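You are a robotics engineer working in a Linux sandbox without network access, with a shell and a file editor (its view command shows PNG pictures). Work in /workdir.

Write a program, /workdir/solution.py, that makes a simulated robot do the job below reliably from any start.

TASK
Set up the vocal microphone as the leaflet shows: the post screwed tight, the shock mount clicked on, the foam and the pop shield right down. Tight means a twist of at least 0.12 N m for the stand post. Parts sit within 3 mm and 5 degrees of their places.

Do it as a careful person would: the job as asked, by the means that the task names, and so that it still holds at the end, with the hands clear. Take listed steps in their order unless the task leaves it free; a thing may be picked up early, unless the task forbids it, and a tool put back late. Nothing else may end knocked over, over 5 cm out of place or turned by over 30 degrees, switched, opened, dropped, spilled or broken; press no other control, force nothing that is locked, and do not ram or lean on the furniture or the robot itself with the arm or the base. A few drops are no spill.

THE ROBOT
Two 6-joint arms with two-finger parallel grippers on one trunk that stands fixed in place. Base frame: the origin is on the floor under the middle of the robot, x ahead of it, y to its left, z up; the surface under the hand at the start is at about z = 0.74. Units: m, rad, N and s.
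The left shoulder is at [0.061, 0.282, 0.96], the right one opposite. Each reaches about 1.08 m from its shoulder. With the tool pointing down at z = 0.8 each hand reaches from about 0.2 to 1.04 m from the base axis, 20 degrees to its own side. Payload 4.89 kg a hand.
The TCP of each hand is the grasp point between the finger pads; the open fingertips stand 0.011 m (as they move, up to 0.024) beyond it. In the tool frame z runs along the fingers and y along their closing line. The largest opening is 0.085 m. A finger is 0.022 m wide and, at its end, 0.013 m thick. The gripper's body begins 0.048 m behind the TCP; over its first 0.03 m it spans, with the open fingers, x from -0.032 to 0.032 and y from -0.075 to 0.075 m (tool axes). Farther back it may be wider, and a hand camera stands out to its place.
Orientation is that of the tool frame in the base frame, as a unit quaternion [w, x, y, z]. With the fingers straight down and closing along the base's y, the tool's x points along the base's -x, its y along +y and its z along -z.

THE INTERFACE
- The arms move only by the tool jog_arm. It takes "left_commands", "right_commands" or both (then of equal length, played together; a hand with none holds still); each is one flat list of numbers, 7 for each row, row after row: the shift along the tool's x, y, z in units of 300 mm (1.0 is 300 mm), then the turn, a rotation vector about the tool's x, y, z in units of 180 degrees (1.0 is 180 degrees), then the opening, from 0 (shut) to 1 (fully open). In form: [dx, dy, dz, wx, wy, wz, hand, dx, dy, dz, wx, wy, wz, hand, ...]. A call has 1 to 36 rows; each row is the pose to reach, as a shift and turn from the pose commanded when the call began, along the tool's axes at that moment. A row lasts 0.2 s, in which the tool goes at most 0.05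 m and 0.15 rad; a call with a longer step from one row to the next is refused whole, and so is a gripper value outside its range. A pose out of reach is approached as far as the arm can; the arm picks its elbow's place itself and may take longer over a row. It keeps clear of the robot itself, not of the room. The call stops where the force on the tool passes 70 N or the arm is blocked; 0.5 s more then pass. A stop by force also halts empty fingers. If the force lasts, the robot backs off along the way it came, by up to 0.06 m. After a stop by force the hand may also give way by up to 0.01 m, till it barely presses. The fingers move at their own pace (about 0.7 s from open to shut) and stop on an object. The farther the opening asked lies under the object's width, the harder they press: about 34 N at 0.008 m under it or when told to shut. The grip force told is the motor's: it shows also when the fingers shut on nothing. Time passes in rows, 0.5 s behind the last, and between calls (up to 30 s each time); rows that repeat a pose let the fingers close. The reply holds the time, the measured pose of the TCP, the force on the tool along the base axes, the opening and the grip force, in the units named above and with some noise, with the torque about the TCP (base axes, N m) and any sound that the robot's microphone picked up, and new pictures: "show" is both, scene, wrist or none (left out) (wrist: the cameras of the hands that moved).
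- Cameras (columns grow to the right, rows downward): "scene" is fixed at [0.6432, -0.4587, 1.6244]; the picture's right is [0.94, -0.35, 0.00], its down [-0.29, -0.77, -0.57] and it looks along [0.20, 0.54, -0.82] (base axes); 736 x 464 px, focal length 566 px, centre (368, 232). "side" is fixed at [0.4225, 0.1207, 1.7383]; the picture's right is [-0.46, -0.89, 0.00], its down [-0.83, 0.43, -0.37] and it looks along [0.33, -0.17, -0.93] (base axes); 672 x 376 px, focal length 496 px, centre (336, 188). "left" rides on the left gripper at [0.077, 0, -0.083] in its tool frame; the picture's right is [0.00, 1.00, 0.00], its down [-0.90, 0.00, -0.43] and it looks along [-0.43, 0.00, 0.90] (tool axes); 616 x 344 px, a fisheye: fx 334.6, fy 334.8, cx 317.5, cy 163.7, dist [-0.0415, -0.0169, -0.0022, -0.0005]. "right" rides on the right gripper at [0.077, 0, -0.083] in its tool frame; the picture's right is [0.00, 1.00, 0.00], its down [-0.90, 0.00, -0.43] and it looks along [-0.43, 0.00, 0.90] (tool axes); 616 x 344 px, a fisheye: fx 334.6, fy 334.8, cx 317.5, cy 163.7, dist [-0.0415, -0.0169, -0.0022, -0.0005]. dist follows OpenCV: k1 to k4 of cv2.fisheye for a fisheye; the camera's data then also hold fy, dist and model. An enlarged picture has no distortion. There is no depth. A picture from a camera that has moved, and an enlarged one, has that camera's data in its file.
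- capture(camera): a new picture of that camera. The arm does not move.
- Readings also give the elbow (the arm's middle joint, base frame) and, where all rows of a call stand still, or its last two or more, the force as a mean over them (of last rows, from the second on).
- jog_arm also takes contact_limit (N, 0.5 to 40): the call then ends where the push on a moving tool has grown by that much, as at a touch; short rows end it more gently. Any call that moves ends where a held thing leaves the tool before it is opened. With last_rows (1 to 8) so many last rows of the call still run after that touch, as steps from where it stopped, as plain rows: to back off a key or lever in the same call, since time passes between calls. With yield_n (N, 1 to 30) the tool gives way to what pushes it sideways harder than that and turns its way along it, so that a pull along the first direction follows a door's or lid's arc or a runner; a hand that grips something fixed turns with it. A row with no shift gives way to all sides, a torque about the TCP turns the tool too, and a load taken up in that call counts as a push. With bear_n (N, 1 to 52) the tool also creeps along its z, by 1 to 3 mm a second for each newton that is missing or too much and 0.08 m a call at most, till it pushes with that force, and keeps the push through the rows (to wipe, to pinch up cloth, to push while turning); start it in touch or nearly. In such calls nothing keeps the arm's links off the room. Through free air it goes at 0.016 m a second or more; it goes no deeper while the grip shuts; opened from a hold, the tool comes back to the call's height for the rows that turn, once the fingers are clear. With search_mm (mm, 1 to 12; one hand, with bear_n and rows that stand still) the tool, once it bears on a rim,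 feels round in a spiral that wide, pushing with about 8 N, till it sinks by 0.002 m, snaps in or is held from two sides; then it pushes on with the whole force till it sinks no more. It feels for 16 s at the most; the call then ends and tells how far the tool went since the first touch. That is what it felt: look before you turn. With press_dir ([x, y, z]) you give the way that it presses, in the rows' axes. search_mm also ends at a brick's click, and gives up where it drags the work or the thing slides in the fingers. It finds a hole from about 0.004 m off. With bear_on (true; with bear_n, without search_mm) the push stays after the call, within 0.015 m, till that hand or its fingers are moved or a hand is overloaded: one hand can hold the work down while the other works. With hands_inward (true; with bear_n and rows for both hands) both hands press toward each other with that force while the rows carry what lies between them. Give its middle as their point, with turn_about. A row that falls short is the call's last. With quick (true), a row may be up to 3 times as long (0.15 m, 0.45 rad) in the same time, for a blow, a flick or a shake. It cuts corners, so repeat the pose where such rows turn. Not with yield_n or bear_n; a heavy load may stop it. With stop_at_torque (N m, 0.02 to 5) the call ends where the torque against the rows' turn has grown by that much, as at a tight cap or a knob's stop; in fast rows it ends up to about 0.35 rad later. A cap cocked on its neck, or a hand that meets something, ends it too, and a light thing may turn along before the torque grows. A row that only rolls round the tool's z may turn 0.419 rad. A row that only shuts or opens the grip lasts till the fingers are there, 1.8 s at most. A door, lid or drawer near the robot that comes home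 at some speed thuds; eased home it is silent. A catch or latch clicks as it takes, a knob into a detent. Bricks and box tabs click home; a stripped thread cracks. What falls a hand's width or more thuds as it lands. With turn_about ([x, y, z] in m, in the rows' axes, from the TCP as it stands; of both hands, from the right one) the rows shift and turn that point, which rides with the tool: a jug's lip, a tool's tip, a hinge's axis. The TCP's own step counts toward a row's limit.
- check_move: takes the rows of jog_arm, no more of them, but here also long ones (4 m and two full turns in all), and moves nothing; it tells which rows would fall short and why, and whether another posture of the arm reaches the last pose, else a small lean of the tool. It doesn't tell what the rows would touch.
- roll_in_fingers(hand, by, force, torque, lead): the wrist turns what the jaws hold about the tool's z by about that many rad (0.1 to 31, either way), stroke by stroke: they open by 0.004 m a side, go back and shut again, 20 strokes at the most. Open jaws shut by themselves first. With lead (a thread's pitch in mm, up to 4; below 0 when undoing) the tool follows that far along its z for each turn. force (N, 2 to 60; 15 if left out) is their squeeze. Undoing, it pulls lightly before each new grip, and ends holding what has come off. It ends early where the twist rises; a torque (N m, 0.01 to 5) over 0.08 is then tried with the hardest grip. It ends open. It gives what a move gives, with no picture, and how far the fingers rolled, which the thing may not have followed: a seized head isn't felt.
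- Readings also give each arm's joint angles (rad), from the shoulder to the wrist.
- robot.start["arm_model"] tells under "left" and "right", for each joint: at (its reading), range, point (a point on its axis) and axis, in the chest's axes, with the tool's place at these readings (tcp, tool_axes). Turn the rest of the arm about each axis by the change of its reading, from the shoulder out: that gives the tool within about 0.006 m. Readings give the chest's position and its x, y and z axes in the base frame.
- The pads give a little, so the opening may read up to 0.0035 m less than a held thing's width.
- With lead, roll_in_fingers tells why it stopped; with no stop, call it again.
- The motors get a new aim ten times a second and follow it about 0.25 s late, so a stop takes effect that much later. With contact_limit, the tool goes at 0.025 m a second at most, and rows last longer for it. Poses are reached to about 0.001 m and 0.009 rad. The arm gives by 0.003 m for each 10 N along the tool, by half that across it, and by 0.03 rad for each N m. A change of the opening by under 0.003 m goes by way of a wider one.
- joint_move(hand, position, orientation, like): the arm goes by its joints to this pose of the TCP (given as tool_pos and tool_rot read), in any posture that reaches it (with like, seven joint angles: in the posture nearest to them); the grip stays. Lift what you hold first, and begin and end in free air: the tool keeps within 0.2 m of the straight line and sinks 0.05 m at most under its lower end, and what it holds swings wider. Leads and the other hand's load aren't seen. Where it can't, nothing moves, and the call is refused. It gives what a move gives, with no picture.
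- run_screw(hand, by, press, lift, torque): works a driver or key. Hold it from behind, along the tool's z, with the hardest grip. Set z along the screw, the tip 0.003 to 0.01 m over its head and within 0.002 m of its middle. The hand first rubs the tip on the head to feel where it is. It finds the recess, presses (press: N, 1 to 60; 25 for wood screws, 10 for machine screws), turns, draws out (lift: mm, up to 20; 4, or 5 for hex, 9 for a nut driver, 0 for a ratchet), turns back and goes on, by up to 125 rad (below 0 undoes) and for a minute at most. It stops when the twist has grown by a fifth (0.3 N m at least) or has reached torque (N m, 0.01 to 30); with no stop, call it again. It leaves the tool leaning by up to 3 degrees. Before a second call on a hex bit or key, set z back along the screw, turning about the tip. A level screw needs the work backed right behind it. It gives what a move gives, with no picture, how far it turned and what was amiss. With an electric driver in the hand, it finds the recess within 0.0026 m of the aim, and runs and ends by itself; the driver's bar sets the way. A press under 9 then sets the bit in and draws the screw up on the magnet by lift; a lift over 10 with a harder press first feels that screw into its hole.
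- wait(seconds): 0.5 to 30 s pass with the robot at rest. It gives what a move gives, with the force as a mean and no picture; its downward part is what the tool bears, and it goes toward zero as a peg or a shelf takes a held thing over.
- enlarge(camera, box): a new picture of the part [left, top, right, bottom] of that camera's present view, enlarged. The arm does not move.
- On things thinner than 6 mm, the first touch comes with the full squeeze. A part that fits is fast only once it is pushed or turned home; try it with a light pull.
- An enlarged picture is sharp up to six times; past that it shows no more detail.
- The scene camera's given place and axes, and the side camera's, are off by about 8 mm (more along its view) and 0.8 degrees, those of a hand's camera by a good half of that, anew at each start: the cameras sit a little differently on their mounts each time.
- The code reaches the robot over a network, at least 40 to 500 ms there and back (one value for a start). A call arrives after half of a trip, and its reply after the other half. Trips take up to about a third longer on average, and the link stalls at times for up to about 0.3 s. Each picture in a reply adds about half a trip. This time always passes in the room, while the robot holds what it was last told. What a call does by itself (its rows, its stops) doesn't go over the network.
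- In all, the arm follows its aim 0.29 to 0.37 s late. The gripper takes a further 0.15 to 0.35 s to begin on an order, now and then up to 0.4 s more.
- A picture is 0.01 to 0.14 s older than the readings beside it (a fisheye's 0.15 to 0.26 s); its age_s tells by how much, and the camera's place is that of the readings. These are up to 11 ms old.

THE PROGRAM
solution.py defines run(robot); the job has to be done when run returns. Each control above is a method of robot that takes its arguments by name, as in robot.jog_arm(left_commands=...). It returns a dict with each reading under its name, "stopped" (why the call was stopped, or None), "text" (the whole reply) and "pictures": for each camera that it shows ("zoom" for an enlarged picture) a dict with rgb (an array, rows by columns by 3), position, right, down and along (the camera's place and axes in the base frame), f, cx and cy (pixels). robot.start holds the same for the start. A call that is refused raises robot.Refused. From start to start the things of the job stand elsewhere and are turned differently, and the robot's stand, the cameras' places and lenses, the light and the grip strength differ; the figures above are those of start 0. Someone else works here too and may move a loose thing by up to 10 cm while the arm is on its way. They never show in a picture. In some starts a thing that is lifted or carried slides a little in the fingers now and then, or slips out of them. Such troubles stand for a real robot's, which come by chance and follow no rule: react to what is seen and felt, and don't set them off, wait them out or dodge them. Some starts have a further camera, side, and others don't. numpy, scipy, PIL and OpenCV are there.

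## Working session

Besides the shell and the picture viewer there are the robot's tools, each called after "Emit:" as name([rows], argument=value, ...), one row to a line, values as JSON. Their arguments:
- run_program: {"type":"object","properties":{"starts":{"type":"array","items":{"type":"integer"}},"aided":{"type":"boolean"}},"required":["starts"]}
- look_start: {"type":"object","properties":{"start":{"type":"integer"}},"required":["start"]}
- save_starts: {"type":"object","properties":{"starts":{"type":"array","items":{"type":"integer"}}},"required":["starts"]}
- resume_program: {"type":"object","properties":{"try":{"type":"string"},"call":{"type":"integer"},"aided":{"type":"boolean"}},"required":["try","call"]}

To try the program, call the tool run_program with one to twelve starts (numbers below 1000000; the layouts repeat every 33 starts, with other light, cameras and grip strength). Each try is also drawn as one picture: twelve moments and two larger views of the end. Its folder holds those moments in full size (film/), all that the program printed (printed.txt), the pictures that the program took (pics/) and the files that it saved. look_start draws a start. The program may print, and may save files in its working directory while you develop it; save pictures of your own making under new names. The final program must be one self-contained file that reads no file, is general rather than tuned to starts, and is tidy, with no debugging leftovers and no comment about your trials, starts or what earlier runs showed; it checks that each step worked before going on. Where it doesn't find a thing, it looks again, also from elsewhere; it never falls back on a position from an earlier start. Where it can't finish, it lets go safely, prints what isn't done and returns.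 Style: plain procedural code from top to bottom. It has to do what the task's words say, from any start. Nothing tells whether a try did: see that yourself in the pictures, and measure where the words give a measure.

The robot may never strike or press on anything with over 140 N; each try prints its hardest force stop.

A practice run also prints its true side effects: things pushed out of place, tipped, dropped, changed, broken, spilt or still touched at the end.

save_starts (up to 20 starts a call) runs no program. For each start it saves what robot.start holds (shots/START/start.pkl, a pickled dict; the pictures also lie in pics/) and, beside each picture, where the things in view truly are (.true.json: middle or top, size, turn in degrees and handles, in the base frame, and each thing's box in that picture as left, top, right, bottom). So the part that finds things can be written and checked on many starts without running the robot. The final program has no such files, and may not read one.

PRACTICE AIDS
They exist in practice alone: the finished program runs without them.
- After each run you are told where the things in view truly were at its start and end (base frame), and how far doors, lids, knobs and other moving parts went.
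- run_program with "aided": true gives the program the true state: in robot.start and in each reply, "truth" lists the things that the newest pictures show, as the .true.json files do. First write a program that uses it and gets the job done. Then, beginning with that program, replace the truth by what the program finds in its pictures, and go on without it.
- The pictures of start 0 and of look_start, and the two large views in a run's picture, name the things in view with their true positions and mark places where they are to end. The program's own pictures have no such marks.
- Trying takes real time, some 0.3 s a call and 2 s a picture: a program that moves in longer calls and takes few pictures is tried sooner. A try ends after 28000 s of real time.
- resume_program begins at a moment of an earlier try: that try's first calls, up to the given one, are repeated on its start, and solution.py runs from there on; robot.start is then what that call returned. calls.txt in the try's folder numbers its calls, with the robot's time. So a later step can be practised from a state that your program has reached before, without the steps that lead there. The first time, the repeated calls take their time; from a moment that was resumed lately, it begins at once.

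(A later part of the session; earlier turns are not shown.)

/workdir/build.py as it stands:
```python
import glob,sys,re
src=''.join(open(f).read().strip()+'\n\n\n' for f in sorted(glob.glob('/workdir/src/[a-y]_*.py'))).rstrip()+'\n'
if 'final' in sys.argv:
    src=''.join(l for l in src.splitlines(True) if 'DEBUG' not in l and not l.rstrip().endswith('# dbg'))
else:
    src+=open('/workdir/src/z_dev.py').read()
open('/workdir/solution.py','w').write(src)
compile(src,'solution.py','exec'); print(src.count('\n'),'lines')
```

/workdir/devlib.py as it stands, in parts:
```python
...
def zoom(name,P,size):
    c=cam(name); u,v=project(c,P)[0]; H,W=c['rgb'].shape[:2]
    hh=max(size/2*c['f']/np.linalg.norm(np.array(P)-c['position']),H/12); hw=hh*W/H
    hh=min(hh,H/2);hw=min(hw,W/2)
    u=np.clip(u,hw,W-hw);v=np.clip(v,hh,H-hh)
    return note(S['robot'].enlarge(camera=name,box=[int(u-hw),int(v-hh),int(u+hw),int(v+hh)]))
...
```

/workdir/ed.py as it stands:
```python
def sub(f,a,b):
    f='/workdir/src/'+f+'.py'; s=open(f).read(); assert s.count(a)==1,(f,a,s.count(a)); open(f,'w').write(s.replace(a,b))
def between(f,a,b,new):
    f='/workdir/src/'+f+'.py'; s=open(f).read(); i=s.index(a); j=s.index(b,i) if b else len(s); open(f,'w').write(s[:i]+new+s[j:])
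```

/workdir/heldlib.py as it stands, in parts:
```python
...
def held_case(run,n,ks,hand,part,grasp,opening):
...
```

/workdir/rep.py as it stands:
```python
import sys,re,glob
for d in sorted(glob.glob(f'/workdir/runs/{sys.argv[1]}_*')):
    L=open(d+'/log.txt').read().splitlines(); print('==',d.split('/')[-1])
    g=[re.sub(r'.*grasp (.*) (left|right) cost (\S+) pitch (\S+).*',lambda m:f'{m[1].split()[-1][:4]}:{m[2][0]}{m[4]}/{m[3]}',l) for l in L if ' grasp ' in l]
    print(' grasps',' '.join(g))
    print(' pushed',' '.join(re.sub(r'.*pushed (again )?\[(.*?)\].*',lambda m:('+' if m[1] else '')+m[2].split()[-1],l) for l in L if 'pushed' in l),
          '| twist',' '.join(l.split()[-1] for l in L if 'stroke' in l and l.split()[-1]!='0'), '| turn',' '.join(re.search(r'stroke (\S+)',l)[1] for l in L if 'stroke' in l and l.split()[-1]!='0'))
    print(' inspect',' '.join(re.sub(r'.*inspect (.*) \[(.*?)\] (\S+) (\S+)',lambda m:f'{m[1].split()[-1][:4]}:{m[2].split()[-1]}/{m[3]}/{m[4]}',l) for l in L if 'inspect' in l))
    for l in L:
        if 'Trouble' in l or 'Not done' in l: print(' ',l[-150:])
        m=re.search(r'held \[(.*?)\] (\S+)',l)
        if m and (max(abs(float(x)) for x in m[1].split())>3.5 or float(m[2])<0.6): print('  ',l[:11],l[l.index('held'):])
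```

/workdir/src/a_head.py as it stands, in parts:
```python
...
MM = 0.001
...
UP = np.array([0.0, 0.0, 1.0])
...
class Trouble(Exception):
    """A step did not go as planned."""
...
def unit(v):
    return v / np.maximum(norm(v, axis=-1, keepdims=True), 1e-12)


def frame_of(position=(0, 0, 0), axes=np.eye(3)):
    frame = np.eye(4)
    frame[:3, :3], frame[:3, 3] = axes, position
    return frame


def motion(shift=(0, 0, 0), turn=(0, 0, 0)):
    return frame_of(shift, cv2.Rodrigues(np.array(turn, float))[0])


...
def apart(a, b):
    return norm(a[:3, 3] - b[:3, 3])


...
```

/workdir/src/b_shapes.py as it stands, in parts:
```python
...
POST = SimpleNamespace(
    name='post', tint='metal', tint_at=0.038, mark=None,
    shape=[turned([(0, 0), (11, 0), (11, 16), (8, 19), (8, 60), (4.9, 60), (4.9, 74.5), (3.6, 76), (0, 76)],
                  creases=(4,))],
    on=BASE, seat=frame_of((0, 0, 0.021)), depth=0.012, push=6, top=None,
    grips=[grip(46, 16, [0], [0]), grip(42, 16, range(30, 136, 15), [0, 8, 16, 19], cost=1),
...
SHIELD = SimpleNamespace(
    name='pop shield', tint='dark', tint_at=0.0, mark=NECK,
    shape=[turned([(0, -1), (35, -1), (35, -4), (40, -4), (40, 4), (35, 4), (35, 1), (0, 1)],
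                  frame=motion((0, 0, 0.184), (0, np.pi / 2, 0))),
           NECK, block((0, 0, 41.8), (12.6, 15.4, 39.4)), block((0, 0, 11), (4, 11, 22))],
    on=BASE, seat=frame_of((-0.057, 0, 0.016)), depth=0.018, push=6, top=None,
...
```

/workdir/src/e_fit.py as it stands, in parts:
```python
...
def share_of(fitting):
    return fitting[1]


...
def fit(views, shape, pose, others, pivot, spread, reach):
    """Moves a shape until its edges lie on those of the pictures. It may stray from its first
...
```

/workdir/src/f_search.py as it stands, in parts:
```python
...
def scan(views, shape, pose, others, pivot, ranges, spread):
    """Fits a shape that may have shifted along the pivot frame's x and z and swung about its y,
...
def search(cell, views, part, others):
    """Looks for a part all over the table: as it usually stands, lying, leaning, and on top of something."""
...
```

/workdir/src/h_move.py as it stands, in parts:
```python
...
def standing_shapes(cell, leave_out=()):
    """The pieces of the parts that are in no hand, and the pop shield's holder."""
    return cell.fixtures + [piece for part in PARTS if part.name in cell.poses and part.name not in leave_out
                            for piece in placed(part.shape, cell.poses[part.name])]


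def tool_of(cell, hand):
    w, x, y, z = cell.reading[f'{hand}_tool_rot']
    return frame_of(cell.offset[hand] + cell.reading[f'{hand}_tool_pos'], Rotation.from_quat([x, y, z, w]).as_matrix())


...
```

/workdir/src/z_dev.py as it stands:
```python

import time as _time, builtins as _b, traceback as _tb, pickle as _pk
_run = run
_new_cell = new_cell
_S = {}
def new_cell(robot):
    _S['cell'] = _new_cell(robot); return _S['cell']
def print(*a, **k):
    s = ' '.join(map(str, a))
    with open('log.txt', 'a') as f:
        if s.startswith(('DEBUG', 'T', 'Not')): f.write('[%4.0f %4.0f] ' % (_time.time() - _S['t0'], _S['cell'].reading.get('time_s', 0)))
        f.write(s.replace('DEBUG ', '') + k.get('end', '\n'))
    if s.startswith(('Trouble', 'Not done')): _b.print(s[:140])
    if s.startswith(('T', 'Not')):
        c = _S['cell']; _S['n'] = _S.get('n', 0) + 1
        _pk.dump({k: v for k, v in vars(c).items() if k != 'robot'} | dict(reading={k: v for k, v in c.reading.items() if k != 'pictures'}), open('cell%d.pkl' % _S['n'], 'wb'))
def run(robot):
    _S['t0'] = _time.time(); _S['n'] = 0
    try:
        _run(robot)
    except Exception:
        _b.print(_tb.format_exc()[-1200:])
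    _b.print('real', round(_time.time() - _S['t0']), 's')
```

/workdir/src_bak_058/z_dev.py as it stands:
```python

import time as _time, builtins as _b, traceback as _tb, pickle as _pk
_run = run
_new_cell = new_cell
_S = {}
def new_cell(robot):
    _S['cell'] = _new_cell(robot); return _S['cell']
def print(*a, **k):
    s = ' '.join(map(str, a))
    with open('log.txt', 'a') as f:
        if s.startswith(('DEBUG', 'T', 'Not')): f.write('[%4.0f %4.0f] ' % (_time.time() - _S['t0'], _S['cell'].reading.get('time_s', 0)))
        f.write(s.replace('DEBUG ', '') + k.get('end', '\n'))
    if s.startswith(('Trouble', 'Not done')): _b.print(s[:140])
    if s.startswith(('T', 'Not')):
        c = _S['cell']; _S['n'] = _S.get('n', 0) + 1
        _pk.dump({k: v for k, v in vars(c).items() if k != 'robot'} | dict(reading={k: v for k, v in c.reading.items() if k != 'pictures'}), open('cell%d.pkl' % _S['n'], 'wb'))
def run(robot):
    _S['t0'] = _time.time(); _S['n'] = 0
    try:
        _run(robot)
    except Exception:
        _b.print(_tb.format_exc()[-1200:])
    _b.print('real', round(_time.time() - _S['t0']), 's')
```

```bash
cd /workdir && time python t11.py; cat heldlib.py; sed -n 1,179p src/d_see.py
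```

```text
057 330005  0.53@1 0.26@19 0.37@35 y 0.53@0.5->0.88@1.8  |  0.78@1 0.34@3 0.37@38 y 0.78@0.8->0.94@1.9
057 660003  0.54@-0 0.38@21 0.45@34 y 0.54@0.1->0.86@1.7  |  0.65@-1 0.42@17 0.53@27 y 0.65@0.1->0.90@1.7
057 660005  
057 660008  0.89@-1 0.52@11 0.40@22 y 0.89@0.6->0.84@1.5  |  0.96@-1 0.50@5 0.55@35 y 0.96@0.8->0.93@1.4
057 660014  0.87@-0 0.53@6 0.35@31 y 0.87@-0.6->0.92@-1.3  |  0.93@0 0.50@5 0.49@36 y 0.93@-0.6->0.91@-1.3
057 660022  0.38@10 0.74@26 0.70@26 y 0.74@1.5->0.77@2.3  |  0.35@-2 0.64@26 0.54@31 y 0.64@1.3->0.71@2.2
062 203756  0.43@-2 0.85@35 0.86@35 y 0.86@0.8->0.83@0.9
062 208734  0.45@6 0.87@27 0.87@27 y 0.87@-1.4->0.90@-1.6  |  0.45@10 0.87@27 0.89@27 y 0.89@-1.4->0.90@-1.7
062 372614  0.74@0 0.42@5 0.43@37 y 0.74@0.7->0.89@1.7
062 473229  0.64@0 0.54@2 0.43@36 y 0.64@-0.5->0.79@-1.5  |  0.79@0 0.56@4 0.55@32 y 0.79@-0.6->0.89@-1.5
062 846534  0.72@-1 0.42@21 0.47@35 y 0.72@-0.5->0.76@-1.5
062 921521  0.87@0 0.39@14 0.35@20 y 0.87@0.0->0.61@-1.3  |  0.89@0 0.48@14 0.47@28 y 0.89@-0.1->0.59@-1.3
063 203756  0.91@3 0.90@3 0.55@35 y 0.91@0.2->0.58@1.2
063 274938  0.85@0 0.62@3 0.45@47 y 0.85@-0.1->0.58@-1.3  |  0.90@0 0.67@3 0.52@43 y 0.90@-0.0->0.71@1.4
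063  45208  0.61@1 0.33@15 0.49@18 y 0.61@-0.2->0.79@-1.4
063 473934  0.76@0 0.51@11 0.32@34 y 0.76@0.7->0.79@1.7  |  0.83@0 0.42@12 0.39@26 y 0.83@0.5->0.91@1.7
063 647222  0.41@-1 0.53@29 0.74@45 y 0.74@-1.2->0.80@-1.5  |  0.42@0 0.47@25 0.80@44 y 0.80@-1.0->0.84@-1.3
063 844944  0.54@-0 0.28@15 0.27@33 y 0.54@0.2->0.90@2.1  |  0.60@-1 0.34@13 0.42@34 y 0.60@0.1->0.89@2.1
064 111690  0.89@-0 0.50@3 0.49@35 y 0.89@-0.6->0.80@-1.5
064 225853  
064 299717  0.86@-0 0.44@17 0.48@37 y 0.86@0.6->0.85@1.3
064 441385  0.58@-0 0.42@8 0.37@34 y 0.58@-0.1->0.85@-1.7  |  0.53@-0 0.43@10 0.47@40 y 0.53@-0.1->0.82@-1.7
064 494789  0.49@6 0.82@22 0.83@22 y 0.83@0.1->0.84@-0.0  |  0.50@5 0.86@22 0.87@22 y 0.87@0.0->0.87@0.0
064 916187  0.87@0 0.53@9 0.42@22 y 0.87@-0.1->0.58@-1.0  |  0.93@0 0.71@2 0.43@34 y 0.93@-0.2->0.66@-1.0
from lab import *
import lab
def held_case(run,n,ks,hand,part,grasp,opening):
    c=run_cell(run,n); V=[]
    for k,side in zip(ks,SIDE):
        v=run_view(run,k,c,side); V.append(v)
        T=v.told@inv(c.lens[side].frame); q=Rotation.from_matrix(T[:3,:3]).as_quat()
        c.reading[f'{side}_tool_pos']=T[:3,3]; c.reading[f'{side}_tool_rot']=np.r_[q[3],q[:3]]; c.reading[f'{side}_opening']=opening if side==hand else 0.085
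    for v,side in zip(V,SIDE):
        v.blockers=sum([placed(fingers(c.reading[f'{s}_opening'])+HOUSING+CAMERA_BOX*(s!=side),tool_of(c,s)) for s in SIDE],[])
        w=make_view(dict(json.load(open(v.file[:-4]+'.json')),rgb=v.rgb),side,v.blockers); correct(c,w); add_search_maps(w); vars(v).update(vars(w))
    c.poses.pop(part.name,None)
    c.held={s:None for s in SIDE}; c.held[hand]=SimpleNamespace(part=part,pose=inv(grasp),gripped=inv(grasp),width=opening)
    return c,V

# ---------------------------------------------------------------- pictures

def make_view(picture, hand, blockers):
    """A hand camera's picture with its pose as told, and a mask of where the robot's hands don't cover it."""
    axes = Rotation.from_matrix(np.c_[picture['right'], picture['down'], picture['along']]).as_matrix()
    told, rgb = frame_of(picture['position'], axes), np.asarray(picture['rgb'], np.uint8)
    view = SimpleNamespace(hand=hand, told=told, frame=told, focal=picture['f'], blockers=blockers, rgb=rgb,
                           centre=np.array([picture['cx'], picture['cy']]) - 0.5,
                           tone=np.log(rgb.astype(np.float32) + 20), mask=np.ones(rgb.shape[:2], np.float32))
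    for corners in (corners_of([piece]) for piece in blockers):
        if to_local(told, corners)[:, 2].min() > 0.01:
            cv2.fillConvexPoly(view.mask, cv2.convexHull(project(view, corners).astype(np.int32)), 0)
    view.mask = cv2.erode(view.mask, np.ones((9, 9), np.uint8))
    return view


def project(view, points):
    local = to_local(view.frame, points)
    return (view.centre + view.focal * local[..., :2] / np.maximum(local[..., 2:], 1e-3)).astype(np.float32)


def in_picture(view, pixels, border=2):
    return ((pixels > border) & (pixels < np.array(view.rgb.shape[1::-1]) - 1 - border)).all(-1)


def sample(image, pixels):
    flat = pixels.reshape(-1, 2)
    padded = np.resize(flat, (len(flat) // 4096 + 1, 4096, 2))
    values = cv2.remap(image, padded, None, cv2.INTER_LINEAR, borderMode=cv2.BORDER_CONSTANT)
    return values.reshape(-1, *image.shape[2:])[:len(flat)].reshape(*pixels.shape[:-1], *image.shape[2:])


def best_peaks(profiles, weights=1):
    """The place (with its fraction) and the height of the best local maximum in each row."""
    middle = profiles[:, 1:-1]
    peaks = (middle >= profiles[:, :-2]) & (middle > profiles[:, 2:])
    rows, k = np.arange(len(profiles)), (middle * peaks * weights).argmax(1) + 1
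    before, top, after = (profiles[rows, k + d] for d in (-1, 0, 1))
    fraction = np.clip(0.5 * (before - after) / np.minimum(before - 2 * top + after, -1e-9), -0.5, 0.5)
    return k + fraction, top * peaks[rows, k - 1]


def find_features(view):
    """The lines of sight to a picture's features, in the camera's frame, and their looks."""
    grey = cv2.cvtColor(view.rgb, cv2.COLOR_RGB2GRAY)
    marks, looks = cv2.SIFT_create(2500, contrastThreshold=0.02).detectAndCompute(grey, np.uint8(view.mask))
    if not marks:
        return None
    rays = np.c_[(cv2.KeyPoint_convert(marks) - 0.25 - view.centre) / view.focal, np.ones(len(marks))]
    return unit(rays), unit(np.sqrt(looks))


def crossings(a, b, rays_a, rays_b):
    """Where the lines of sight of two views pass each other: the points, the common normals and the gaps."""
    rays_a, rays_b, between = rays_a @ a.frame[:3, :3].T, rays_b @ b.frame[:3, :3].T, (b.frame - a.frame)[:3, 3]
    normals = np.cross(rays_a, rays_b)
    depths = (np.cross(between, rays_b) * normals).sum(1) / (normals * normals).sum(1)
    return a.frame[:3, 3] + rays_a * depths[:, None], unit(normals), unit(normals) @ between


def match_features(views, tolerance):
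    """For each pair of views, by number, the lines of sight to the features that both show."""
    features, pairs = [find_features(view) for view in views], {}
    for k, m in combinations([k for k, found in enumerate(features) if found], 2):
        (rays, looks), (rays2, looks2), a, b = features[k], features[m], views[k].frame, views[m].frame
        ways, ways2 = rays @ a[:3, :3].T, rays2 @ b[:3, :3].T
        aside = np.abs(unit(np.cross(ways, (b - a)[:3, 3])) @ ways2.T)
        likeness = np.where(aside < tolerance, looks @ looks2.T, 0)
        i, j = np.arange(len(rays)), likeness.argmax(1)
        good = (likeness[i, j] > 0.88) & (likeness.argmax(0)[j] == i) & (norm(np.cross(ways, ways2[j]), axis=1) > 0.15)
        rays, rays2 = rays[good], rays2[j[good]]
        depths = to_local(a, crossings(views[k], views[m], rays, rays2)[0])[:, 2]
        pairs[k, m] = rays[(depths > 0.1) & (depths < 1)], rays2[(depths > 0.1) & (depths < 1)]
    return pairs


# ---------------------------------------------------------------- calibration on the board

def find_board(views):
    """The board's rough pose: the rectangle that is bluer than the wood around it."""
    step = 4 * MM
    plane = lattice(*(np.arange(a, b, step) for a, b in zip(WORK_LOW, WORK_HIGH)), [BOARD_TOP])[:, :, 0]
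    total, count = 0, 1e-3
    for view in views:
        pixels = project(view, plane)
        seen = sample(view.mask, pixels)
        total = total + seen * np.clip(sample(view.tone[..., 2] - view.tone[..., 0], pixels), -0.5, 0.1)
        count = count + seen
    blue = np.where(count > 0.5, total / count, -0.4).astype(np.float32)
    patch, found = lattice(*[np.arange(-72, 73) * step] * 2, [0])[:, :, 0], []
    for yaw in np.arange(-44, 45, 2) * DEGREE:
        beyond = (np.abs(to_local(spun(yaw), patch)[..., :2]) - BOARD_HALF).max(-1)
        kernel = np.where(beyond < 0, 1.0 * (beyond > -0.03), -0.85 * (beyond < 0.03))
        score = cv2.filter2D(blue, -1, kernel / np.abs(kernel).sum(), borderType=cv2.BORDER_REPLICATE)
        found.append((score.max(), yaw, score.argmax()))
    _, yaw, place = max(found)
    return motion(plane.reshape(-1, 3)[place], UP * yaw)


def grid_offsets(view, ridges, board, reach):
    """Points on the board's grid lines, their normals, and how far off the picture shows the lines."""
    marks = lattice(np.arange(-3, 4) * GRID_PITCH, np.arange(-0.1625, 0.17, 0.025), [0]).reshape(-1, 3)
    points = to_world(board, np.r_[marks, marks[:, [1, 0, 2]]])
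    across = np.repeat(board[:3, :2].T, len(marks), axis=0)
    lengthwise = np.cross(across, UP)
    offsets = np.arange(-reach, reach, 0.3 * MM)
    pixels = project(view, points[:, None, None] + across[:, None, None] * offsets[:, None, None]
                     + lengthwise[:, None, None] * np.linspace(-0.01, 0.01, 21)[:, None])
    strips = sample(ridges, pixels)
    profiles = strips.mean(2)
    place, height = best_peaks(profiles)
    plain = (strips.std(2).max(1) < 0.016) & (profiles.min(1) > -0.014)
    good = in_picture(view, pixels).all((1, 2)) & plain & (height > 0.004) & (height < 0.028)
    normals = unit(np.cross(lengthwise, points - view.frame[:3, 3]))
    errors = (offsets[0] + place * 0.3 * MM) * (normals * across).sum(1)
    return points[good], normals[good], errors[good]


def correct(cell, view):
    view.frame = frame_of(cell.offset[view.hand]) @ view.told @ cell.mounting[view.hand]


def calibrate(cell, views):
    """Solves for the board's pose, each camera's mounting and each arm's offset, from the board's grid
    and from features that several pictures show. Tells whether enough of them agree."""
    rough, pairs, ridges = find_board(views), match_features(views, 0.04), []
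    for view in views:
        grey = view.tone.mean(2)
        ridges.append(np.clip(cv2.GaussianBlur(grey, (0, 0), 0.8) - cv2.GaussianBlur(grey, (0, 0), 2.5), -0.03, 0.03))
    # Unknowns: board x, y, yaw; for each hand its offset, camera shift and camera turn; the same for each view.
    spread = np.r_[0.02, 0.02, 0.05, np.tile([2, 2, 1, 5, 5, 10, 8, 8, 8], 2) * MM,
                   np.tile([0.2, 0.2, 0.2, 0.7, 0.7, 0.7], len(views)) * MM]
    first = dict(left=3, right=12)
    x = np.zeros(len(spread))

    def apply():
        cell.board = rough @ motion((x[0], x[1], 0), UP * x[2])
        for hand, i in first.items():
            cell.offset[hand], cell.mounting[hand] = x[i:i + 3], motion(x[i + 3:i + 6], x[i + 6:i + 9])
        for k, view in enumerate(views):
            correct(cell, view)
            view.frame = view.frame @ motion(*x[21 + 6 * k:27 + 6 * k].reshape(2, 3))

    def effects(k, points, normals):
        # How far each unknown moves a view's line of sight at each point, along the normal.
        frame, i, rows = views[k].frame, first[views[k].hand], np.zeros((len(points), len(x)))
        camera = np.c_[normals @ frame[:3, :3], np.cross(points - frame[:3, 3], normals) @ frame[:3, :3]]
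        rows[:, i:i + 9], rows[:, 21 + 6 * k:27 + 6 * k] = np.c_[normals, camera], camera
        return rows

    for reach in np.array([16, 16, 10, 6, 4, 3, 3]) * MM:
        apply()
        equations = []
        for k, view in enumerate(views):
            points, normals, errors = grid_offsets(view, ridges[k], cell.board, reach)
            rows = -effects(k, points, normals)
            rows[:, :3] = np.c_[normals @ rough[:3, :2], np.cross(points - cell.board[:3, 3], normals)[:, 2]]
            equations.append((rows, errors, np.ones(len(errors))))
        for (k, m), rays in pairs.items():
            points, normals, gaps = crossings(views[k], views[m], *rays)
            rows = effects(k, points, normals) - effects(m, points, normals)
            equations.append((rows, gaps, np.full(len(gaps), 0.15)))
        (rows, errors, weights), step = map(np.concatenate, zip(*equations)), np.zeros(len(x))
        for scale in reach / np.array([2, 4, 8, 12]):
            weighted = rows.T * weights / (scale ** 2 + (errors - rows @ step) ** 2)
            step = np.linalg.solve(weighted @ rows + np.diag(spread ** -2), weighted @ errors - x / spread ** 2)
        x = x + step
    apply()
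    support = (rows[np.abs(errors - rows @ step) < 0.3 * MM] != 0).sum(0)[[0, *first.values()]]
    print('DEBUG support', support)
    return support.min() > 150


def ground_at(cell, points):
    """The height of the table or the board under each point."""
    on_board = (np.abs(to_local(cell.board, points)[..., :2]) < BOARD_HALF).all(-1)
    return np.where(on_board, BOARD_TOP, TABLE_TOP)

real	0m42.001s
user	1m16.691s
sys	0m1.554s
```

```bash
cd /workdir && cp -r src src_bak_064 && python - <<'EOF'
from ed import *
between('j_grasp','def measure_held','def let_go','''def fit_held(cell, hand, views, start):
    """The pose at which pictures show a held part, sought around a start in the tool frame, and its share."""
    part, tool, others = cell.held[hand].part, tool_of(cell, hand), standing_shapes(cell)
    spread, ranges = [3 * MM, 0.7 * MM, 4 * MM, 0.012, 0.06, 0.015], [(-0.018, 0.018), (-0.012, 0.012), (-0.35, 0.35)]
    found = scan(views, part.shape, tool @ start, others, tool, ranges, spread)

    def best_of(nudges, reach):
        return max([found] + [fit(views, part.shape, tool @ nudge @ inv(tool) @ found[0], others, tool, spread, reach)
                              for nudge in nudges], key=share_of)

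    if part is SHIELD:
        # Held by its narrow ring, the shield can also hang a little toward either finger.
        return best_of([motion(turn=(lean, 0, 0)) for lean in (-0.015, 0.015)], 3 * MM)[:2]
    # From so near, a part may only seem to lie toward one finger; this must not lower its share.
    return found[0], share_of(best_of([frame_of((0, shift, 0)) for shift in (-1.5 * MM, 1.5 * MM)], 2 * MM))


def measure_held(cell, hand, views):
    """Refines the pose of a part in the fingers, in which it may have slid and swung.
    The farther it seems to have slid, the more plainly the pictures have to show that."""
    held, tool = cell.held[hand], tool_of(cell, hand)
    down = unit(-tool[2, :3] * [1, 0, 1])
    starts = [held.pose] + [frame_of(down * sag) @ held.gripped for sag in (0.016, 0.034)]
    pose, share = max((fit_held(cell, hand, views, start) for start in starts),
                      key=lambda fitting: share_of(fitting) - 3 * apart(fitting[0], tool @ held.pose))
    print('held', ((pose - tool @ held.pose)[:3, 3] / MM).round(1), round(share, 2), end=' ')  # dbg
    if share < 0.4:
        raise Trouble(f'the {held.part.name} is not seen well in the fingers')
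    held.pose = inv(tool) @ pose


''')
EOF
python build.py; cat lab.py | head -40
cat > t12.py <<'EOF'
from heldlib import *
import re,os,time
from multiprocessing import Pool
def job(d):
    run=d.split('/')[-1]; L=open(d+'/log.txt').read()
    m=re.search(r'grasp post (\w+) cost \S+ pitch 0 \[.*46\.\]',L)
    if not m or not os.path.exists(d+'/cell1.pkl'): return ''
    hand=m[1]; fs=[int(f.split('/')[-1][:3]) for f in sorted(glob.glob(d+'/pics/*zoom.png'))]; out=[]
    for ks in (fs[13:15],fs[15:17]):
        if ks[1]!=ks[0]+1: continue
        c,V=held_case(run,1,ks,hand,POST,motion(UP*0.046,(0,np.pi,0)),0.0158)
        held,tool=c.held[hand],tool_of(c,hand); t=time.process_time()
        F=[fit_held(c,hand,V,frame_of((0,0,sag))@held.pose) for sag in (0,0.016,0.034)]
        mv=lambda f:(inv(tool)@f[0]-held.pose)[:3,3]/MM
        b=max(F,key=lambda f:f[1]-0.003*norm(mv(f)))
        out.append(' '.join('%.2f@%.0f'%(f[1],mv(f)[2]) for f in F)+' -> %.0f (%.1fs)'%(mv(b)[2],time.process_time()-t))
    return run[:3]+run[9:].rjust(7)+'  '+'  |  '.join(out)
with Pool(2) as P:
    for r in P.map(job,sorted(glob.glob('/workdir/runs/057*')+glob.glob('/workdir/runs/06[234]*')),1):
        if r: print(r)
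EOF
python t12.py
```

```text
1880 lines
import glob,json,time,sys,pickle
for f in sorted(glob.glob('/workdir/src/[a-y]_*.py')): exec(compile(open(f).read(),f,'exec'))
from PIL import Image
np.set_printoptions(precision=3,suppress=True,linewidth=170)
def bare_cell():
    return SimpleNamespace(offset={h:np.zeros(3) for h in SIDE},mounting={h:np.eye(4) for h in SIDE},poses={},board=None)
def load(f,hand,opening=0.085):
    p=json.load(open(f[:-4]+'.json')); p['rgb']=np.array(Image.open(f).convert('RGB'))
    a=np.radians(25.5); told=frame_of(p['position'],np.c_[p['right'],p['down'],p['along']])
    camf=frame_of(CAMERA_AT,np.array([[0,1,0],[-np.cos(a),0,-np.sin(a)],[-np.sin(a),0,np.cos(a)]]).T)
    v=make_view(p,hand,placed(fingers(opening)+HOUSING,told@inv(camf))); v.file=f
    return v
def survey_views(run,k=0):
    fs=sorted(glob.glob(f'/workdir/runs/{run}/pics/*zoom.png'))[k:24:2]
    return [load(f,'right' if i<6 else 'left') for i,f in enumerate(fs)]
def draw(v,shape,size=300,others=[],pad=0.6,gam=0.7):
    P,N=clear_edges(v,shape,others,0.002)
    if len(P)<3: return np.zeros((size,size,3),np.uint8)
    uv=project(v,P); m=(uv.min(0)+uv.max(0))/2; h=np.ptp(uv,axis=0).max()*pad; s=size/2/h
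    im=cv2.warpAffine((255*(v.rgb/255)**gam).astype(np.uint8),np.array([[s,0,size/2-s*m[0]],[0,s,size/2-s*m[1]]]),(size,size),flags=cv2.INTER_CUBIC)
    e,w=edge_offsets(v,P,N,0.0012); sl=0.0005+0.5*norm(P[0]-v.frame[:3,3])/v.focal
    for p,ok in zip((uv-m)*s+size/2,(abs(e)<sl)&(w>0.5)): cv2.circle(im,tuple(np.round(p*16).astype(int).tolist()),12,(0,255,0) if ok else (255,0,255),-1,cv2.LINE_AA,4)
    return im
def sheet(ims,cols,out='/workdir/v/a.png'):
    ims=ims+[ims[0]*0]*(-len(ims)%cols); Image.fromarray(np.vstack([np.hstack(ims[i:i+cols]) for i in range(0,len(ims),cols)])).save(out)
FULL=dict(base='round stand base',post='stand post',mount='shock mount',mic='vocal microphone',foam='foam windscreen',shield='pop shield')
MID=dict(base=17,post=38,mount=26,mic=62.5,foam=34,shield=112)
def truth(s):
    T={}
    for f in glob.glob(f'/workdir/shots/{s%33}/pics/*.true.json'):
        for t in json.load(open(f))['things']: T[t['name']]=t
    return T
PN=dict(zip(['base','shield','foam','mic','mount','post'],PARTS)); SHAPES={k:p.shape for k,p in PN.items()}
def topview(pts,val,lo,hi,scale=700,r=1):
    im=np.full((int(0.85*scale),int(1.3*scale),3),255,np.uint8); o=np.argsort(val)
    col=cv2.applyColorMap(np.uint8(np.clip((val-lo)/(hi-lo),0,1)*255)[:,None],cv2.COLORMAP_TURBO)[:,0,::-1]
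    for x in np.arange(0.4,1.25,0.1): cv2.line(im,(0,int((1.22-x)*scale)),(9999,int((1.22-x)*scale)),(225,225,225)); cv2.putText(im,'%.1f'%x,(0,int((1.22-x)*scale)),0,0.4,(0,0,0))
    for y in np.arange(-0.6,0.65,0.1): cv2.line(im,(int((0.65-y)*scale),0),(int((0.65-y)*scale),9999),(225,225,225)); cv2.putText(im,'%.1f'%y,(int((0.65-y)*scale),12),0,0.4,(0,0,0))
    for p,k in zip(pts[o],col[o]): cv2.circle(im,(int((0.65-p[1])*scale),int((1.22-p[0])*scale)),r,k.tolist(),-1)
    return im
057 330005  0.88@1 0.39@19 0.37@35 -> 1 (2.6s)  |  0.94@1 0.91@3 0.53@38 -> 1 (2.5s)
057 660003  0.86@-0 0.46@21 0.45@34 -> -0 (2.3s)  |  0.90@-1 0.52@17 0.63@27 -> -1 (2.2s)
057 660005  
057 660008  0.89@-1 0.52@11 0.40@22 -> -1 (2.2s)  |  0.96@-1 0.51@5 0.55@35 -> -1 (2.1s)
057 660014  0.92@-0 0.53@6 0.35@31 -> -0 (2.5s)  |  0.93@0 0.51@5 0.49@36 -> 0 (2.2s)
057 660022  0.38@10 0.77@26 0.77@26 -> 26 (2.3s)  |  0.42@-2 0.71@26 0.58@31 -> 26 (2.3s)
062 203756  0.43@-2 0.85@35 0.86@35 -> 35 (2.3s)
062 208734  0.50@6 0.90@27 0.90@27 -> 27 (2.4s)  |  0.47@10 0.90@27 0.90@27 -> 27 (2.3s)
062 372614  0.89@0 0.49@5 0.51@37 -> 0 (2.2s)
062 473229  0.79@0 0.71@2 0.43@36 -> 0 (2.2s)  |  0.89@0 0.70@4 0.55@32 -> 0 (2.2s)
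062 846534  0.76@-1 0.44@21 0.47@35 -> -1 (2.2s)
062 921521  0.87@0 0.39@14 0.45@20 -> 0 (2.3s)  |  0.89@0 0.48@14 0.48@28 -> 0 (2.2s)
063 203756  0.91@3 0.90@3 0.55@35 -> 3 (2.1s)
063 274938  0.85@0 0.62@3 0.45@47 -> 0 (2.2s)  |  0.90@0 0.67@3 0.52@43 -> 0 (2.2s)
063  45208  0.79@1 0.46@15 0.49@18 -> 1 (2.2s)
063 473934  0.79@0 0.51@11 0.38@34 -> 0 (2.2s)  |  0.91@0 0.42@12 0.53@26 -> 0 (2.2s)
063 647222  0.43@-1 0.53@29 0.80@45 -> 45 (2.2s)  |  0.43@0 0.47@25 0.84@44 -> 44 (2.3s)
063 844944  0.90@-0 0.33@15 0.31@33 -> -0 (2.2s)  |  0.89@-1 0.38@13 0.51@34 -> -1 (2.1s)
064 111690  0.89@-0 0.61@3 0.49@35 -> -0 (2.1s)
064 225853  
064 299717  0.86@-0 0.45@17 0.48@37 -> -0 (2.2s)
064 441385  0.85@-0 0.46@8 0.37@34 -> -0 (2.1s)  |  0.82@-0 0.43@10 0.47@40 -> -0 (2.2s)
064 494789  0.51@6 0.84@22 0.84@22 -> 22 (2.2s)  |  0.50@5 0.87@22 0.87@22 -> 22 (2.2s)
064 916187  0.87@0 0.58@9 0.42@22 -> 0 (2.5s)  |  0.93@0 0.74@2 0.48@34 -> 0 (2.1s)
```

Emit:
run_program(starts=[441385,844944,225853,675153,994461,427092])

```text
start 441385: the program ran to its end; ended at 701 s after 263 calls; force stops 0; side effects: none; picture: runs/065_start441385/film.png
truly, at the start (base frame, m): round stand base middle [0.672, 0.02, 0.769], turned 164.0 degrees; vocal microphone middle [0.907, -0.241, 0.814], turned 176.0 degrees; foam windscreen middle [0.83, 0.143, 0.774], turned -24.0 degrees; pop shield middle [0.837, 0.051, 0.864], turned -90.0 degrees; stand post middle [0.731, -0.175, 0.79], turned -38.0 degrees; shock mount middle [0.816, -0.263, 0.778], turned 171.0 degrees; microphone work board middle [0.778, -0.096, 0.757], turned -90.0 degrees; synthesiser tuning knob middle [0.775, -0.437, 0.803], turned to -0.0 degrees (shut -135.0, open 135.0); synthesiser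 speed knob middle [0.775, -0.509, 0.803], turned to -0.0 degrees (shut -135.0, open 135.0); blue patch plug middle [0.876, -0.353, 0.746], turned -90.0 degrees; blue patch plug middle [0.876, -0.387, 0.746], turned -90.0 degrees; red t-shirt middle [0.737, 0.571, 0.774]; desk synthesiser middle [0.723, -0.545, 0.769], turned -90.0 degrees; purple patch plug middle [0.876, -0.423, 0.746], turned -90.0 degrees; purple patch plug middle [0.876, -0.457, 0.746], turned -90.0 degrees; synthesiser brightness knob middle [0.775, -0.581, 0.803], turned to -0.0 degrees (shut -135.0, open 135.0)
truly, at the end (base frame, m): round stand base middle [0.672, 0.021, 0.769], turned 163.0 degrees; vocal microphone middle [0.672, 0.021, 0.92], turned -156.0 degrees; foam windscreen middle [0.671, 0.021, 0.962], turned 52.0 degrees; pop shield middle [0.728, 0.004, 0.88], turned 163.0 degrees; stand post middle [0.672, 0.021, 0.811], turned -23.0 degrees; shock mount middle [0.672, 0.021, 0.859], turned -92.0 degrees
truly, parts that move: synthesiser tuning knob turns from -135 (shut) to 135 (open) degrees: -0 at the start, -0 to -0 on the way, -0 at the end; synthesiser speed knob turns from -135 (shut) to 135 (open) degrees: -0 at the start, -0 to -0 on the way, -0 at the end; synthesiser brightness knob turns from -135 (shut) to 135 (open) degrees: -0 at the start, -0 to -0 on the way, -0 at the end
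Trouble: the shock mount is no longer where it was
real 779 s

start 844944: the program ran to its end; ended at 577 s after 222 calls; force stops 0; side effects: none; picture: runs/065_start844944/film.png
truly, at the start (base frame, m): round stand base middle [0.639, 0.207, 0.769], turned 141.0 degrees; vocal microphone middle [0.822, -0.042, 0.814], turned 15.0 degrees; foam windscreen middle [0.808, 0.124, 0.786], turned 113.0 degrees; pop shield middle [0.797, 0.27, 0.864], turned -90.0 degrees; stand post middle [0.608, 0.043, 0.79], turned -122.0 degrees; shock mount middle [0.704, -0.124, 0.766], turned 158.0 degrees; synthesiser tuning knob middle [0.725, -0.237, 0.803], turned to -0.0 degrees (shut -135.0, open 135.0); synthesiser speed knob middle [0.725, -0.309, 0.803], turned to -0.0 degrees (shut -135.0, open 135.0); desk synthesiser middle [0.673, -0.345, 0.769], turned -90.0 degrees; synthesiser brightness knob middle [0.725, -0.381, 0.803], turned to -0.0 degrees (shut -135.0, open 135.0); blue patch plug middle [0.826, -0.153, 0.746], turned -90.0 degrees; blue patch plug middle [0.826, -0.187, 0.746], turned -90.0 degrees; red t-shirt middle [0.687, 0.771, 0.774]; purple patch plug middle [0.826, -0.223, 0.746], turned -90.0 degrees; purple patch plug middle [0.826, -0.257, 0.746], turned -90.0 degrees; synthesiser loudness knob middle [0.725, -0.453, 0.803], turned to -0.0 degrees (shut -135.0, open 135.0)
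truly, at the end (base frame, m): round stand base middle [0.639, 0.208, 0.769], turned 141.0 degrees; vocal microphone middle [0.639, 0.208, 0.92], turned 37.0 degrees; foam windscreen middle [0.639, 0.209, 0.962], turned 118.0 degrees; pop shield middle [0.682, 0.174, 0.88], turned -39.0 degrees; stand post middle [0.639, 0.208, 0.811], turned -124.0 degrees; shock mount middle [0.639, 0.208, 0.859], turned -120.0 degrees
truly, parts that move: synthesiser tuning knob turns from -135 (shut) to 135 (open) degrees: -0 at the start, -0 to -0 on the way, -0 at the end; synthesiser speed knob turns from -135 (shut) to 135 (open) degrees: -0 at the start, -0 to -0 on the way, -0 at the end; synthesiser brightness knob turns from -135 (shut) to 135 (open) degrees: -0 at the start, -0 to -0 on the way, -0 at the end; synthesiser loudness knob turns from -135 (shut) to 135 (open) degrees: -0 at the start, -0 to -0 on the way, -0 at the end
real 681 s

start 225853: the program ran to its end; ended at 594 s after 204 calls; force stops 0; side effects: none; picture: runs/065_start225853/film.png
truly, at the start (base frame, m): round stand base middle [0.64, 0.147, 0.769], turned -65.0 degrees; vocal microphone middle [0.848, -0.013, 0.814], turned -92.0 degrees; foam windscreen middle [0.801, 0.1, 0.786], turned 135.0 degrees; pop shield middle [0.8, 0.201, 0.864], turned -90.0 degrees; stand post middle [0.679, -0.145, 0.778], turned -165.0 degrees; shock mount middle [0.745, -0.056, 0.778], turned -152.0 degrees; synthesiser tuning knob middle [0.725, -0.287, 0.803], turned to -0.0 degrees (shut -135.0, open 135.0); synthesiser speed knob middle [0.725, -0.359, 0.803], turned to -0.0 degrees (shut -135.0, open 135.0); desk synthesiser middle [0.673, -0.395, 0.769], turned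 -90.0 degrees; synthesiser brightness knob middle [0.725, -0.431, 0.803], turned to -0.0 degrees (shut -135.0, open 135.0); microphone work board middle [0.74, 0.055, 0.757], turned -90.0 degrees; blue patch plug middle [0.826, -0.203, 0.746], turned -90.0 degrees; blue patch plug middle [0.826, -0.237, 0.746], turned -90.0 degrees; purple patch plug middle [0.826, -0.273, 0.746], turned -90.0 degrees; purple patch plug middle [0.826, -0.307, 0.746], turned -90.0 degrees; synthesiser loudness knob middle [0.725, -0.503, 0.803], turned to -0.0 degrees (shut -135.0, open 135.0)
truly, at the end (base frame, m): round stand base middle [0.64, 0.145, 0.769], turned -65.0 degrees; vocal microphone middle [0.64, 0.145, 0.92], turned -66.0 degrees; foam windscreen middle [0.64, 0.145, 0.962], turned 118.0 degrees; pop shield middle [0.615, 0.198, 0.88], turned -64.0 degrees; stand post middle [0.64, 0.145, 0.811], turned 138.0 degrees; shock mount middle [0.64, 0.145, 0.859], turned -171.0 degrees
truly, parts that move: synthesiser tuning knob turns from -135 (shut) to 135 (open) degrees: -0 at the start, -0 to -0 on the way, -0 at the end; synthesiser speed knob turns from -135 (shut) to 135 (open) degrees: -0 at the start, -0 to -0 on the way, -0 at the end; synthesiser brightness knob turns from -135 (shut) to 135 (open) degrees: -0 at the start, -0 to -0 on the way, -0 at the end; synthesiser loudness knob turns from -135 (shut) to 135 (open) degrees: -0 at the start, -0 to -0 on the way, -0 at the end
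real 697 s

start 675153: the program ran to its end; ended at 560 s after 211 calls; force stops 0; side effects: none; picture: runs/065_start675153/film.png
truly, at the start (base frame, m): round stand base middle [0.689, 0.084, 0.769], turned 12.0 degrees; vocal microphone middle [0.952, -0.04, 0.814], turned 100.0 degrees; foam windscreen middle [0.88, 0.084, 0.786], turned -18.0 degrees; pop shield middle [0.868, 0.182, 0.864], turned -90.0 degrees; stand post middle [0.666, -0.087, 0.79], turned -108.0 degrees; shock mount middle [0.791, -0.127, 0.778], turned 111.0 degrees; microphone work board middle [0.809, 0.035, 0.757], turned -90.0 degrees; synthesiser tuning knob middle [0.775, -0.337, 0.803], turned to -0.0 degrees (shut -135.0, open 135.0); synthesiser speed knob middle [0.775, -0.409, 0.803], turned to -0.0 degrees (shut -135.0, open 135.0); red t-shirt middle [0.736, 0.672, 0.774]
truly, at the end (base frame, m): round stand base middle [0.69, 0.085, 0.769], turned 12.0 degrees; vocal microphone middle [0.69, 0.085, 0.92], turned 111.0 degrees; foam windscreen middle [0.692, 0.085, 0.962], turned -53.0 degrees; pop shield middle [0.635, 0.073, 0.88], turned -169.0 degrees; stand post middle [0.69, 0.085, 0.811], turned -79.0 degrees; shock mount middle [0.69, 0.085, 0.859], turned 49.0 degrees
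truly, parts that move: synthesiser tuning knob turns from -135 (shut) to 135 (open) degrees: -0 at the start, -0 to -0 on the way, -0 at the end; synthesiser speed knob turns from -135 (shut) to 135 (open) degrees: -0 at the start, -0 to -0 on the way, -0 at the end; synthesiser brightness knob turns from -135 (shut) to 135 (open) degrees: -0 at the start, -0 to -0 on the way, -0 at the end
real 675 s

start 994461: the program ran to its end; ended at 546 s after 206 calls; force stops 0; side effects: none; picture: runs/065_start994461/film.png
truly, at the start (base frame, m): round stand base middle [0.689, 0.084, 0.769], turned 12.0 degrees; vocal microphone middle [0.952, -0.041, 0.814], turned 100.0 degrees; foam windscreen middle [0.88, 0.084, 0.786], turned -18.0 degrees; pop shield middle [0.868, 0.181, 0.864], turned -90.0 degrees; stand post middle [0.666, -0.087, 0.79], turned -109.0 degrees; shock mount middle [0.791, -0.128, 0.778], turned 111.0 degrees; synthesiser tuning knob middle [0.775, -0.337, 0.803], turned to -0.0 degrees (shut -135.0, open 135.0); red t-shirt middle [0.737, 0.671, 0.774]; synthesiser speed knob middle [0.775, -0.409, 0.803], turned to -0.0 degrees (shut -135.0, open 135.0); desk synthesiser middle [0.723, -0.445, 0.769], turned -90.0 degrees; shirt basket middle [0.84, 0.695, 0.77], turned -90.0 degrees; microphone work board middle [0.809, 0.034, 0.757], turned -90.0 degrees; blue patch plug middle [0.876, -0.253, 0.746], turned -90.0 degrees; synthesiser brightness knob middle [0.775, -0.481, 0.803], turned to -0.0 degrees (shut -135.0, open 135.0); blue patch plug middle [0.876, -0.287, 0.746], turned -90.0 degrees
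truly, at the end (base frame, m): round stand base middle [0.688, 0.083, 0.769], turned 12.0 degrees; vocal microphone middle [0.687, 0.084, 0.92], turned 112.0 degrees; foam windscreen middle [0.687, 0.083, 0.962], turned -50.0 degrees; pop shield middle [0.634, 0.073, 0.88], turned -168.0 degrees; stand post middle [0.688, 0.083, 0.811], turned -77.0 degrees; shock mount middle [0.688, 0.083, 0.859], turned 138.0 degrees
truly, parts that move: synthesiser tuning knob turns from -135 (shut) to 135 (open) degrees: -0 at the start, -0 to -0 on the way, -0 at the end; synthesiser speed knob turns from -135 (shut) to 135 (open) degrees: -0 at the start, -0 to -0 on the way, -0 at the end; synthesiser brightness knob turns from -135 (shut) to 135 (open) degrees: -0 at the start, -0 to -0 on the way, -0 at the end
real 618 s

start 427092: the program ran to its end; ended at 557 s after 219 calls; force stops 0; side effects: none; picture: runs/065_start427092/film.png
truly, at the start (base frame, m): round stand base middle [0.689, 0.084, 0.769], turned 12.0 degrees; vocal microphone middle [0.952, -0.041, 0.814], turned 100.0 degrees; foam windscreen middle [0.88, 0.084, 0.786], turned -18.0 degrees; pop shield middle [0.868, 0.181, 0.864], turned -90.0 degrees; stand post middle [0.666, -0.087, 0.79], turned -109.0 degrees; shock mount middle [0.791, -0.128, 0.778], turned 111.0 degrees; synthesiser tuning knob middle [0.775, -0.337, 0.803], turned to -0.0 degrees (shut -135.0, open 135.0); synthesiser speed knob middle [0.775, -0.409, 0.803], turned to -0.0 degrees (shut -135.0, open 135.0); desk synthesiser middle [0.723, -0.445, 0.769], turned -90.0 degrees; synthesiser brightness knob middle [0.775, -0.481, 0.803], turned to -0.0 degrees (shut -135.0, open 135.0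); blue patch plug middle [0.876, -0.253, 0.746], turned -90.0 degrees; blue patch plug middle [0.876, -0.287, 0.746], turned -90.0 degrees
truly, at the end (base frame, m): round stand base middle [0.69, 0.084, 0.769], turned 12.0 degrees; vocal microphone middle [0.69, 0.085, 0.92], turned 112.0 degrees; foam windscreen middle [0.691, 0.085, 0.962], turned -53.0 degrees; pop shield middle [0.636, 0.073, 0.88], turned -168.0 degrees; stand post middle [0.69, 0.084, 0.811], turned -79.0 degrees; shock mount middle [0.69, 0.084, 0.859], turned 138.0 degrees
truly, parts that move: synthesiser tuning knob turns from -135 (shut) to 135 (open) degrees: -0 at the start, -0 to -0 on the way, -0 at the end; synthesiser speed knob turns from -135 (shut) to 135 (open) degrees: -0 at the start, -0 to -0 on the way, -0 at the end; synthesiser brightness knob turns from -135 (shut) to 135 (open) degrees: -0 at the start, -0 to -0 on the way, -0 at the end
real 666 s
```

```bash
cd /workdir && python rep.py 065; cat ends.py; python - <<'EOF'
import glob,re,collections
used=collections.defaultdict(list)
for d in sorted(glob.glob('/workdir/runs/*_start*')):
    m=re.search(r'runs/(\d+)_start(\d+)',d)
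    if m and int(m[1])>=48: used[int(m[2])%33].append(int(m[1]))
print({k:used[k] for k in range(33)})
print([(s,s%33) for s in (991213,303905,610181,15033,515433,792638)])
EOF
```

```text
== 065_start225853
 grasps post:r0/3.68 moun:r0/0.49 micr:r15/0.52 foam:r15/0.69 shie:l0/3.83
 pushed 6.4 0. -0. 0. 0.5 | twist 0.182 | turn 22.4
 inspect post:5.4/0.2/0.85 post:0.3/0.1/0.8 moun:0./0.2/0.84 micr:-0.2/0.3/0.87 foam:0.3/0.2/0.95 shie:-0.2/0.5/0.82
   [ 571  469] held [0.9 0.2 4.8] 0.93 off [  1.1   0.6 105.2] 8.5
   [ 643  543] held [ 1.9  0.9 -4. ] 0.83 off [-0.4  0.6 60. ] 0.2
== 065_start427092
 grasps post:l0/2.31 moun:r0/0.97 micr:r30/0.82 foam:r30/1.03 shie:l15/4.37
 pushed 10.4 5.9 -0.4 -0. 0.1 3.3 +3.3 | twist 0.2 | turn 21.7
 inspect post:5.2/0.0/0.85 post:0.6/0.2/0.8 moun:-0./0.1/0.84 micr:-0.2/0.2/0.84 foam:0.1/0.2/0.92 shie:0./0.6/0.9
   [ 391  317] held [ 4.4  2.9 -2.1] 0.8 off [ 7.4  0.1 58.8] 3.9
   [ 404  325] held [-3.7 -1.8  1.8] 0.77 off [-4.4 -0.5 23.8] 3.4
   [ 535  440] held [-6.2 -2.5  8.8] 0.93 off [ -4.1   0.8 108.4] 5.8
== 065_start441385
 grasps post:r0/1.85 moun:r0/1.11 moun:r60/5.26 micr:r0/0.49 foam:l15/0.77 shie:l15/4.77
 pushed 6.6 0.1 0.3 -0. 0.4 | twist 0.21 | turn 23.0
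 inspect post:5.6/0.2/0.8 post:0.1/0.1/0.79 moun:0.1/0.4/0.84 micr:-0.1/0.4/0.85 foam:-0.1/0.3/0.97 shie:-0./1.5/0.83 shie:0.2/0.7/0.81
  [ 360  289] Trouble: the shock mount is no longer where it was
== 065_start675153
 grasps post:l0/2.31 moun:r0/1.22 micr:r30/0.82 foam:r30/1.03 shie:l15/4.37
 pushed 6. 0.4 -0.1 0.2 2.6 +0.5 | twist 0.212 | turn 21.7
 inspect post:5.1/0.2/0.81 post:-0.2/0.2/0.87 moun:0.4/0.1/0.84 micr:-0.2/0.2/0.87 foam:0.2/0.2/0.95 shie:-0.2/0.0/0.89
== 065_start844944
 grasps post:l0/2.09 moun:l0/0.38 micr:r15/0.51 foam:r15/0.66 shie:l0/3.89
 pushed 6.6 -0.2 0.3 0.5 2.6 +2.5 | twist 0.18 | turn 23.1
 inspect post:5.3/0.1/0.82 post:0.2/0.2/0.86 moun:-0.1/0.4/0.86 micr:-0.1/0.1/0.85 foam:-0.3/0.3/0.95 shie:0.1/0.8/0.89
== 065_start994461
 grasps post:l0/2.31 moun:r0/0.97 micr:r30/0.82 foam:r30/1.03 shie:l15/4.29
 pushed 5.9 0.4 -0.2 0.2 0.3 | twist 0.203 | turn 21.7
 inspect post:4.9/0.1/0.87 post:-0.2/0.2/0.86 moun:0.2/0.2/0.84 micr:-0.1/0.1/0.85 foam:0.1/0.3/0.96 shie:-0.1/0.7/0.9
   [ 561  498] held [-1.7 14.  -6.3] 0.85 off [ 4.8 16.5 56.7] 3.7
import sys,glob
from PIL import Image, ImageDraw
ds=sorted(glob.glob(f'/workdir/runs/{sys.argv[1]}_*')); W=Image.new('RGB',(1500,313*((len(ds)+2)//3)))
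for k,d in enumerate(ds):
    im=Image.open(sorted(glob.glob(d+'/film/*.png'))[-1]).convert('RGB').resize((500,313),Image.LANCZOS)
    ImageDraw.Draw(im).text((4,4),d.split('/')[-1],fill=(255,255,0)); W.paste(im,(500*(k%3),313*(k//3)))
W.save('/workdir/v/a.png')
{0: [49], 1: [51, 64, 65], 2: [49], 3: [49, 57], 4: [50], 5: [51, 52, 57, 57], 6: [58, 65, 65, 65], 7: [], 8: [51, 57, 64], 9: [49, 58, 59, 60, 61, 62, 62], 10: [51, 64, 65], 11: [62, 64], 12: [51, 63, 65], 13: [50], 14: [51, 57, 62, 63], 15: [63], 16: [48, 48, 58], 17: [], 18: [49, 62, 64], 19: [58], 20: [64], 21: [50, 63], 22: [57], 23: [], 24: [], 25: [50, 58], 26: [63], 27: [48], 28: [50], 29: [50, 62], 30: [53, 54, 55, 56], 31: [48, 49, 58, 63], 32: [48, 48]}
[(991213, 25), (303905, 8), (610181, 11), (15033, 18), (515433, 6), (792638, 11)]
```

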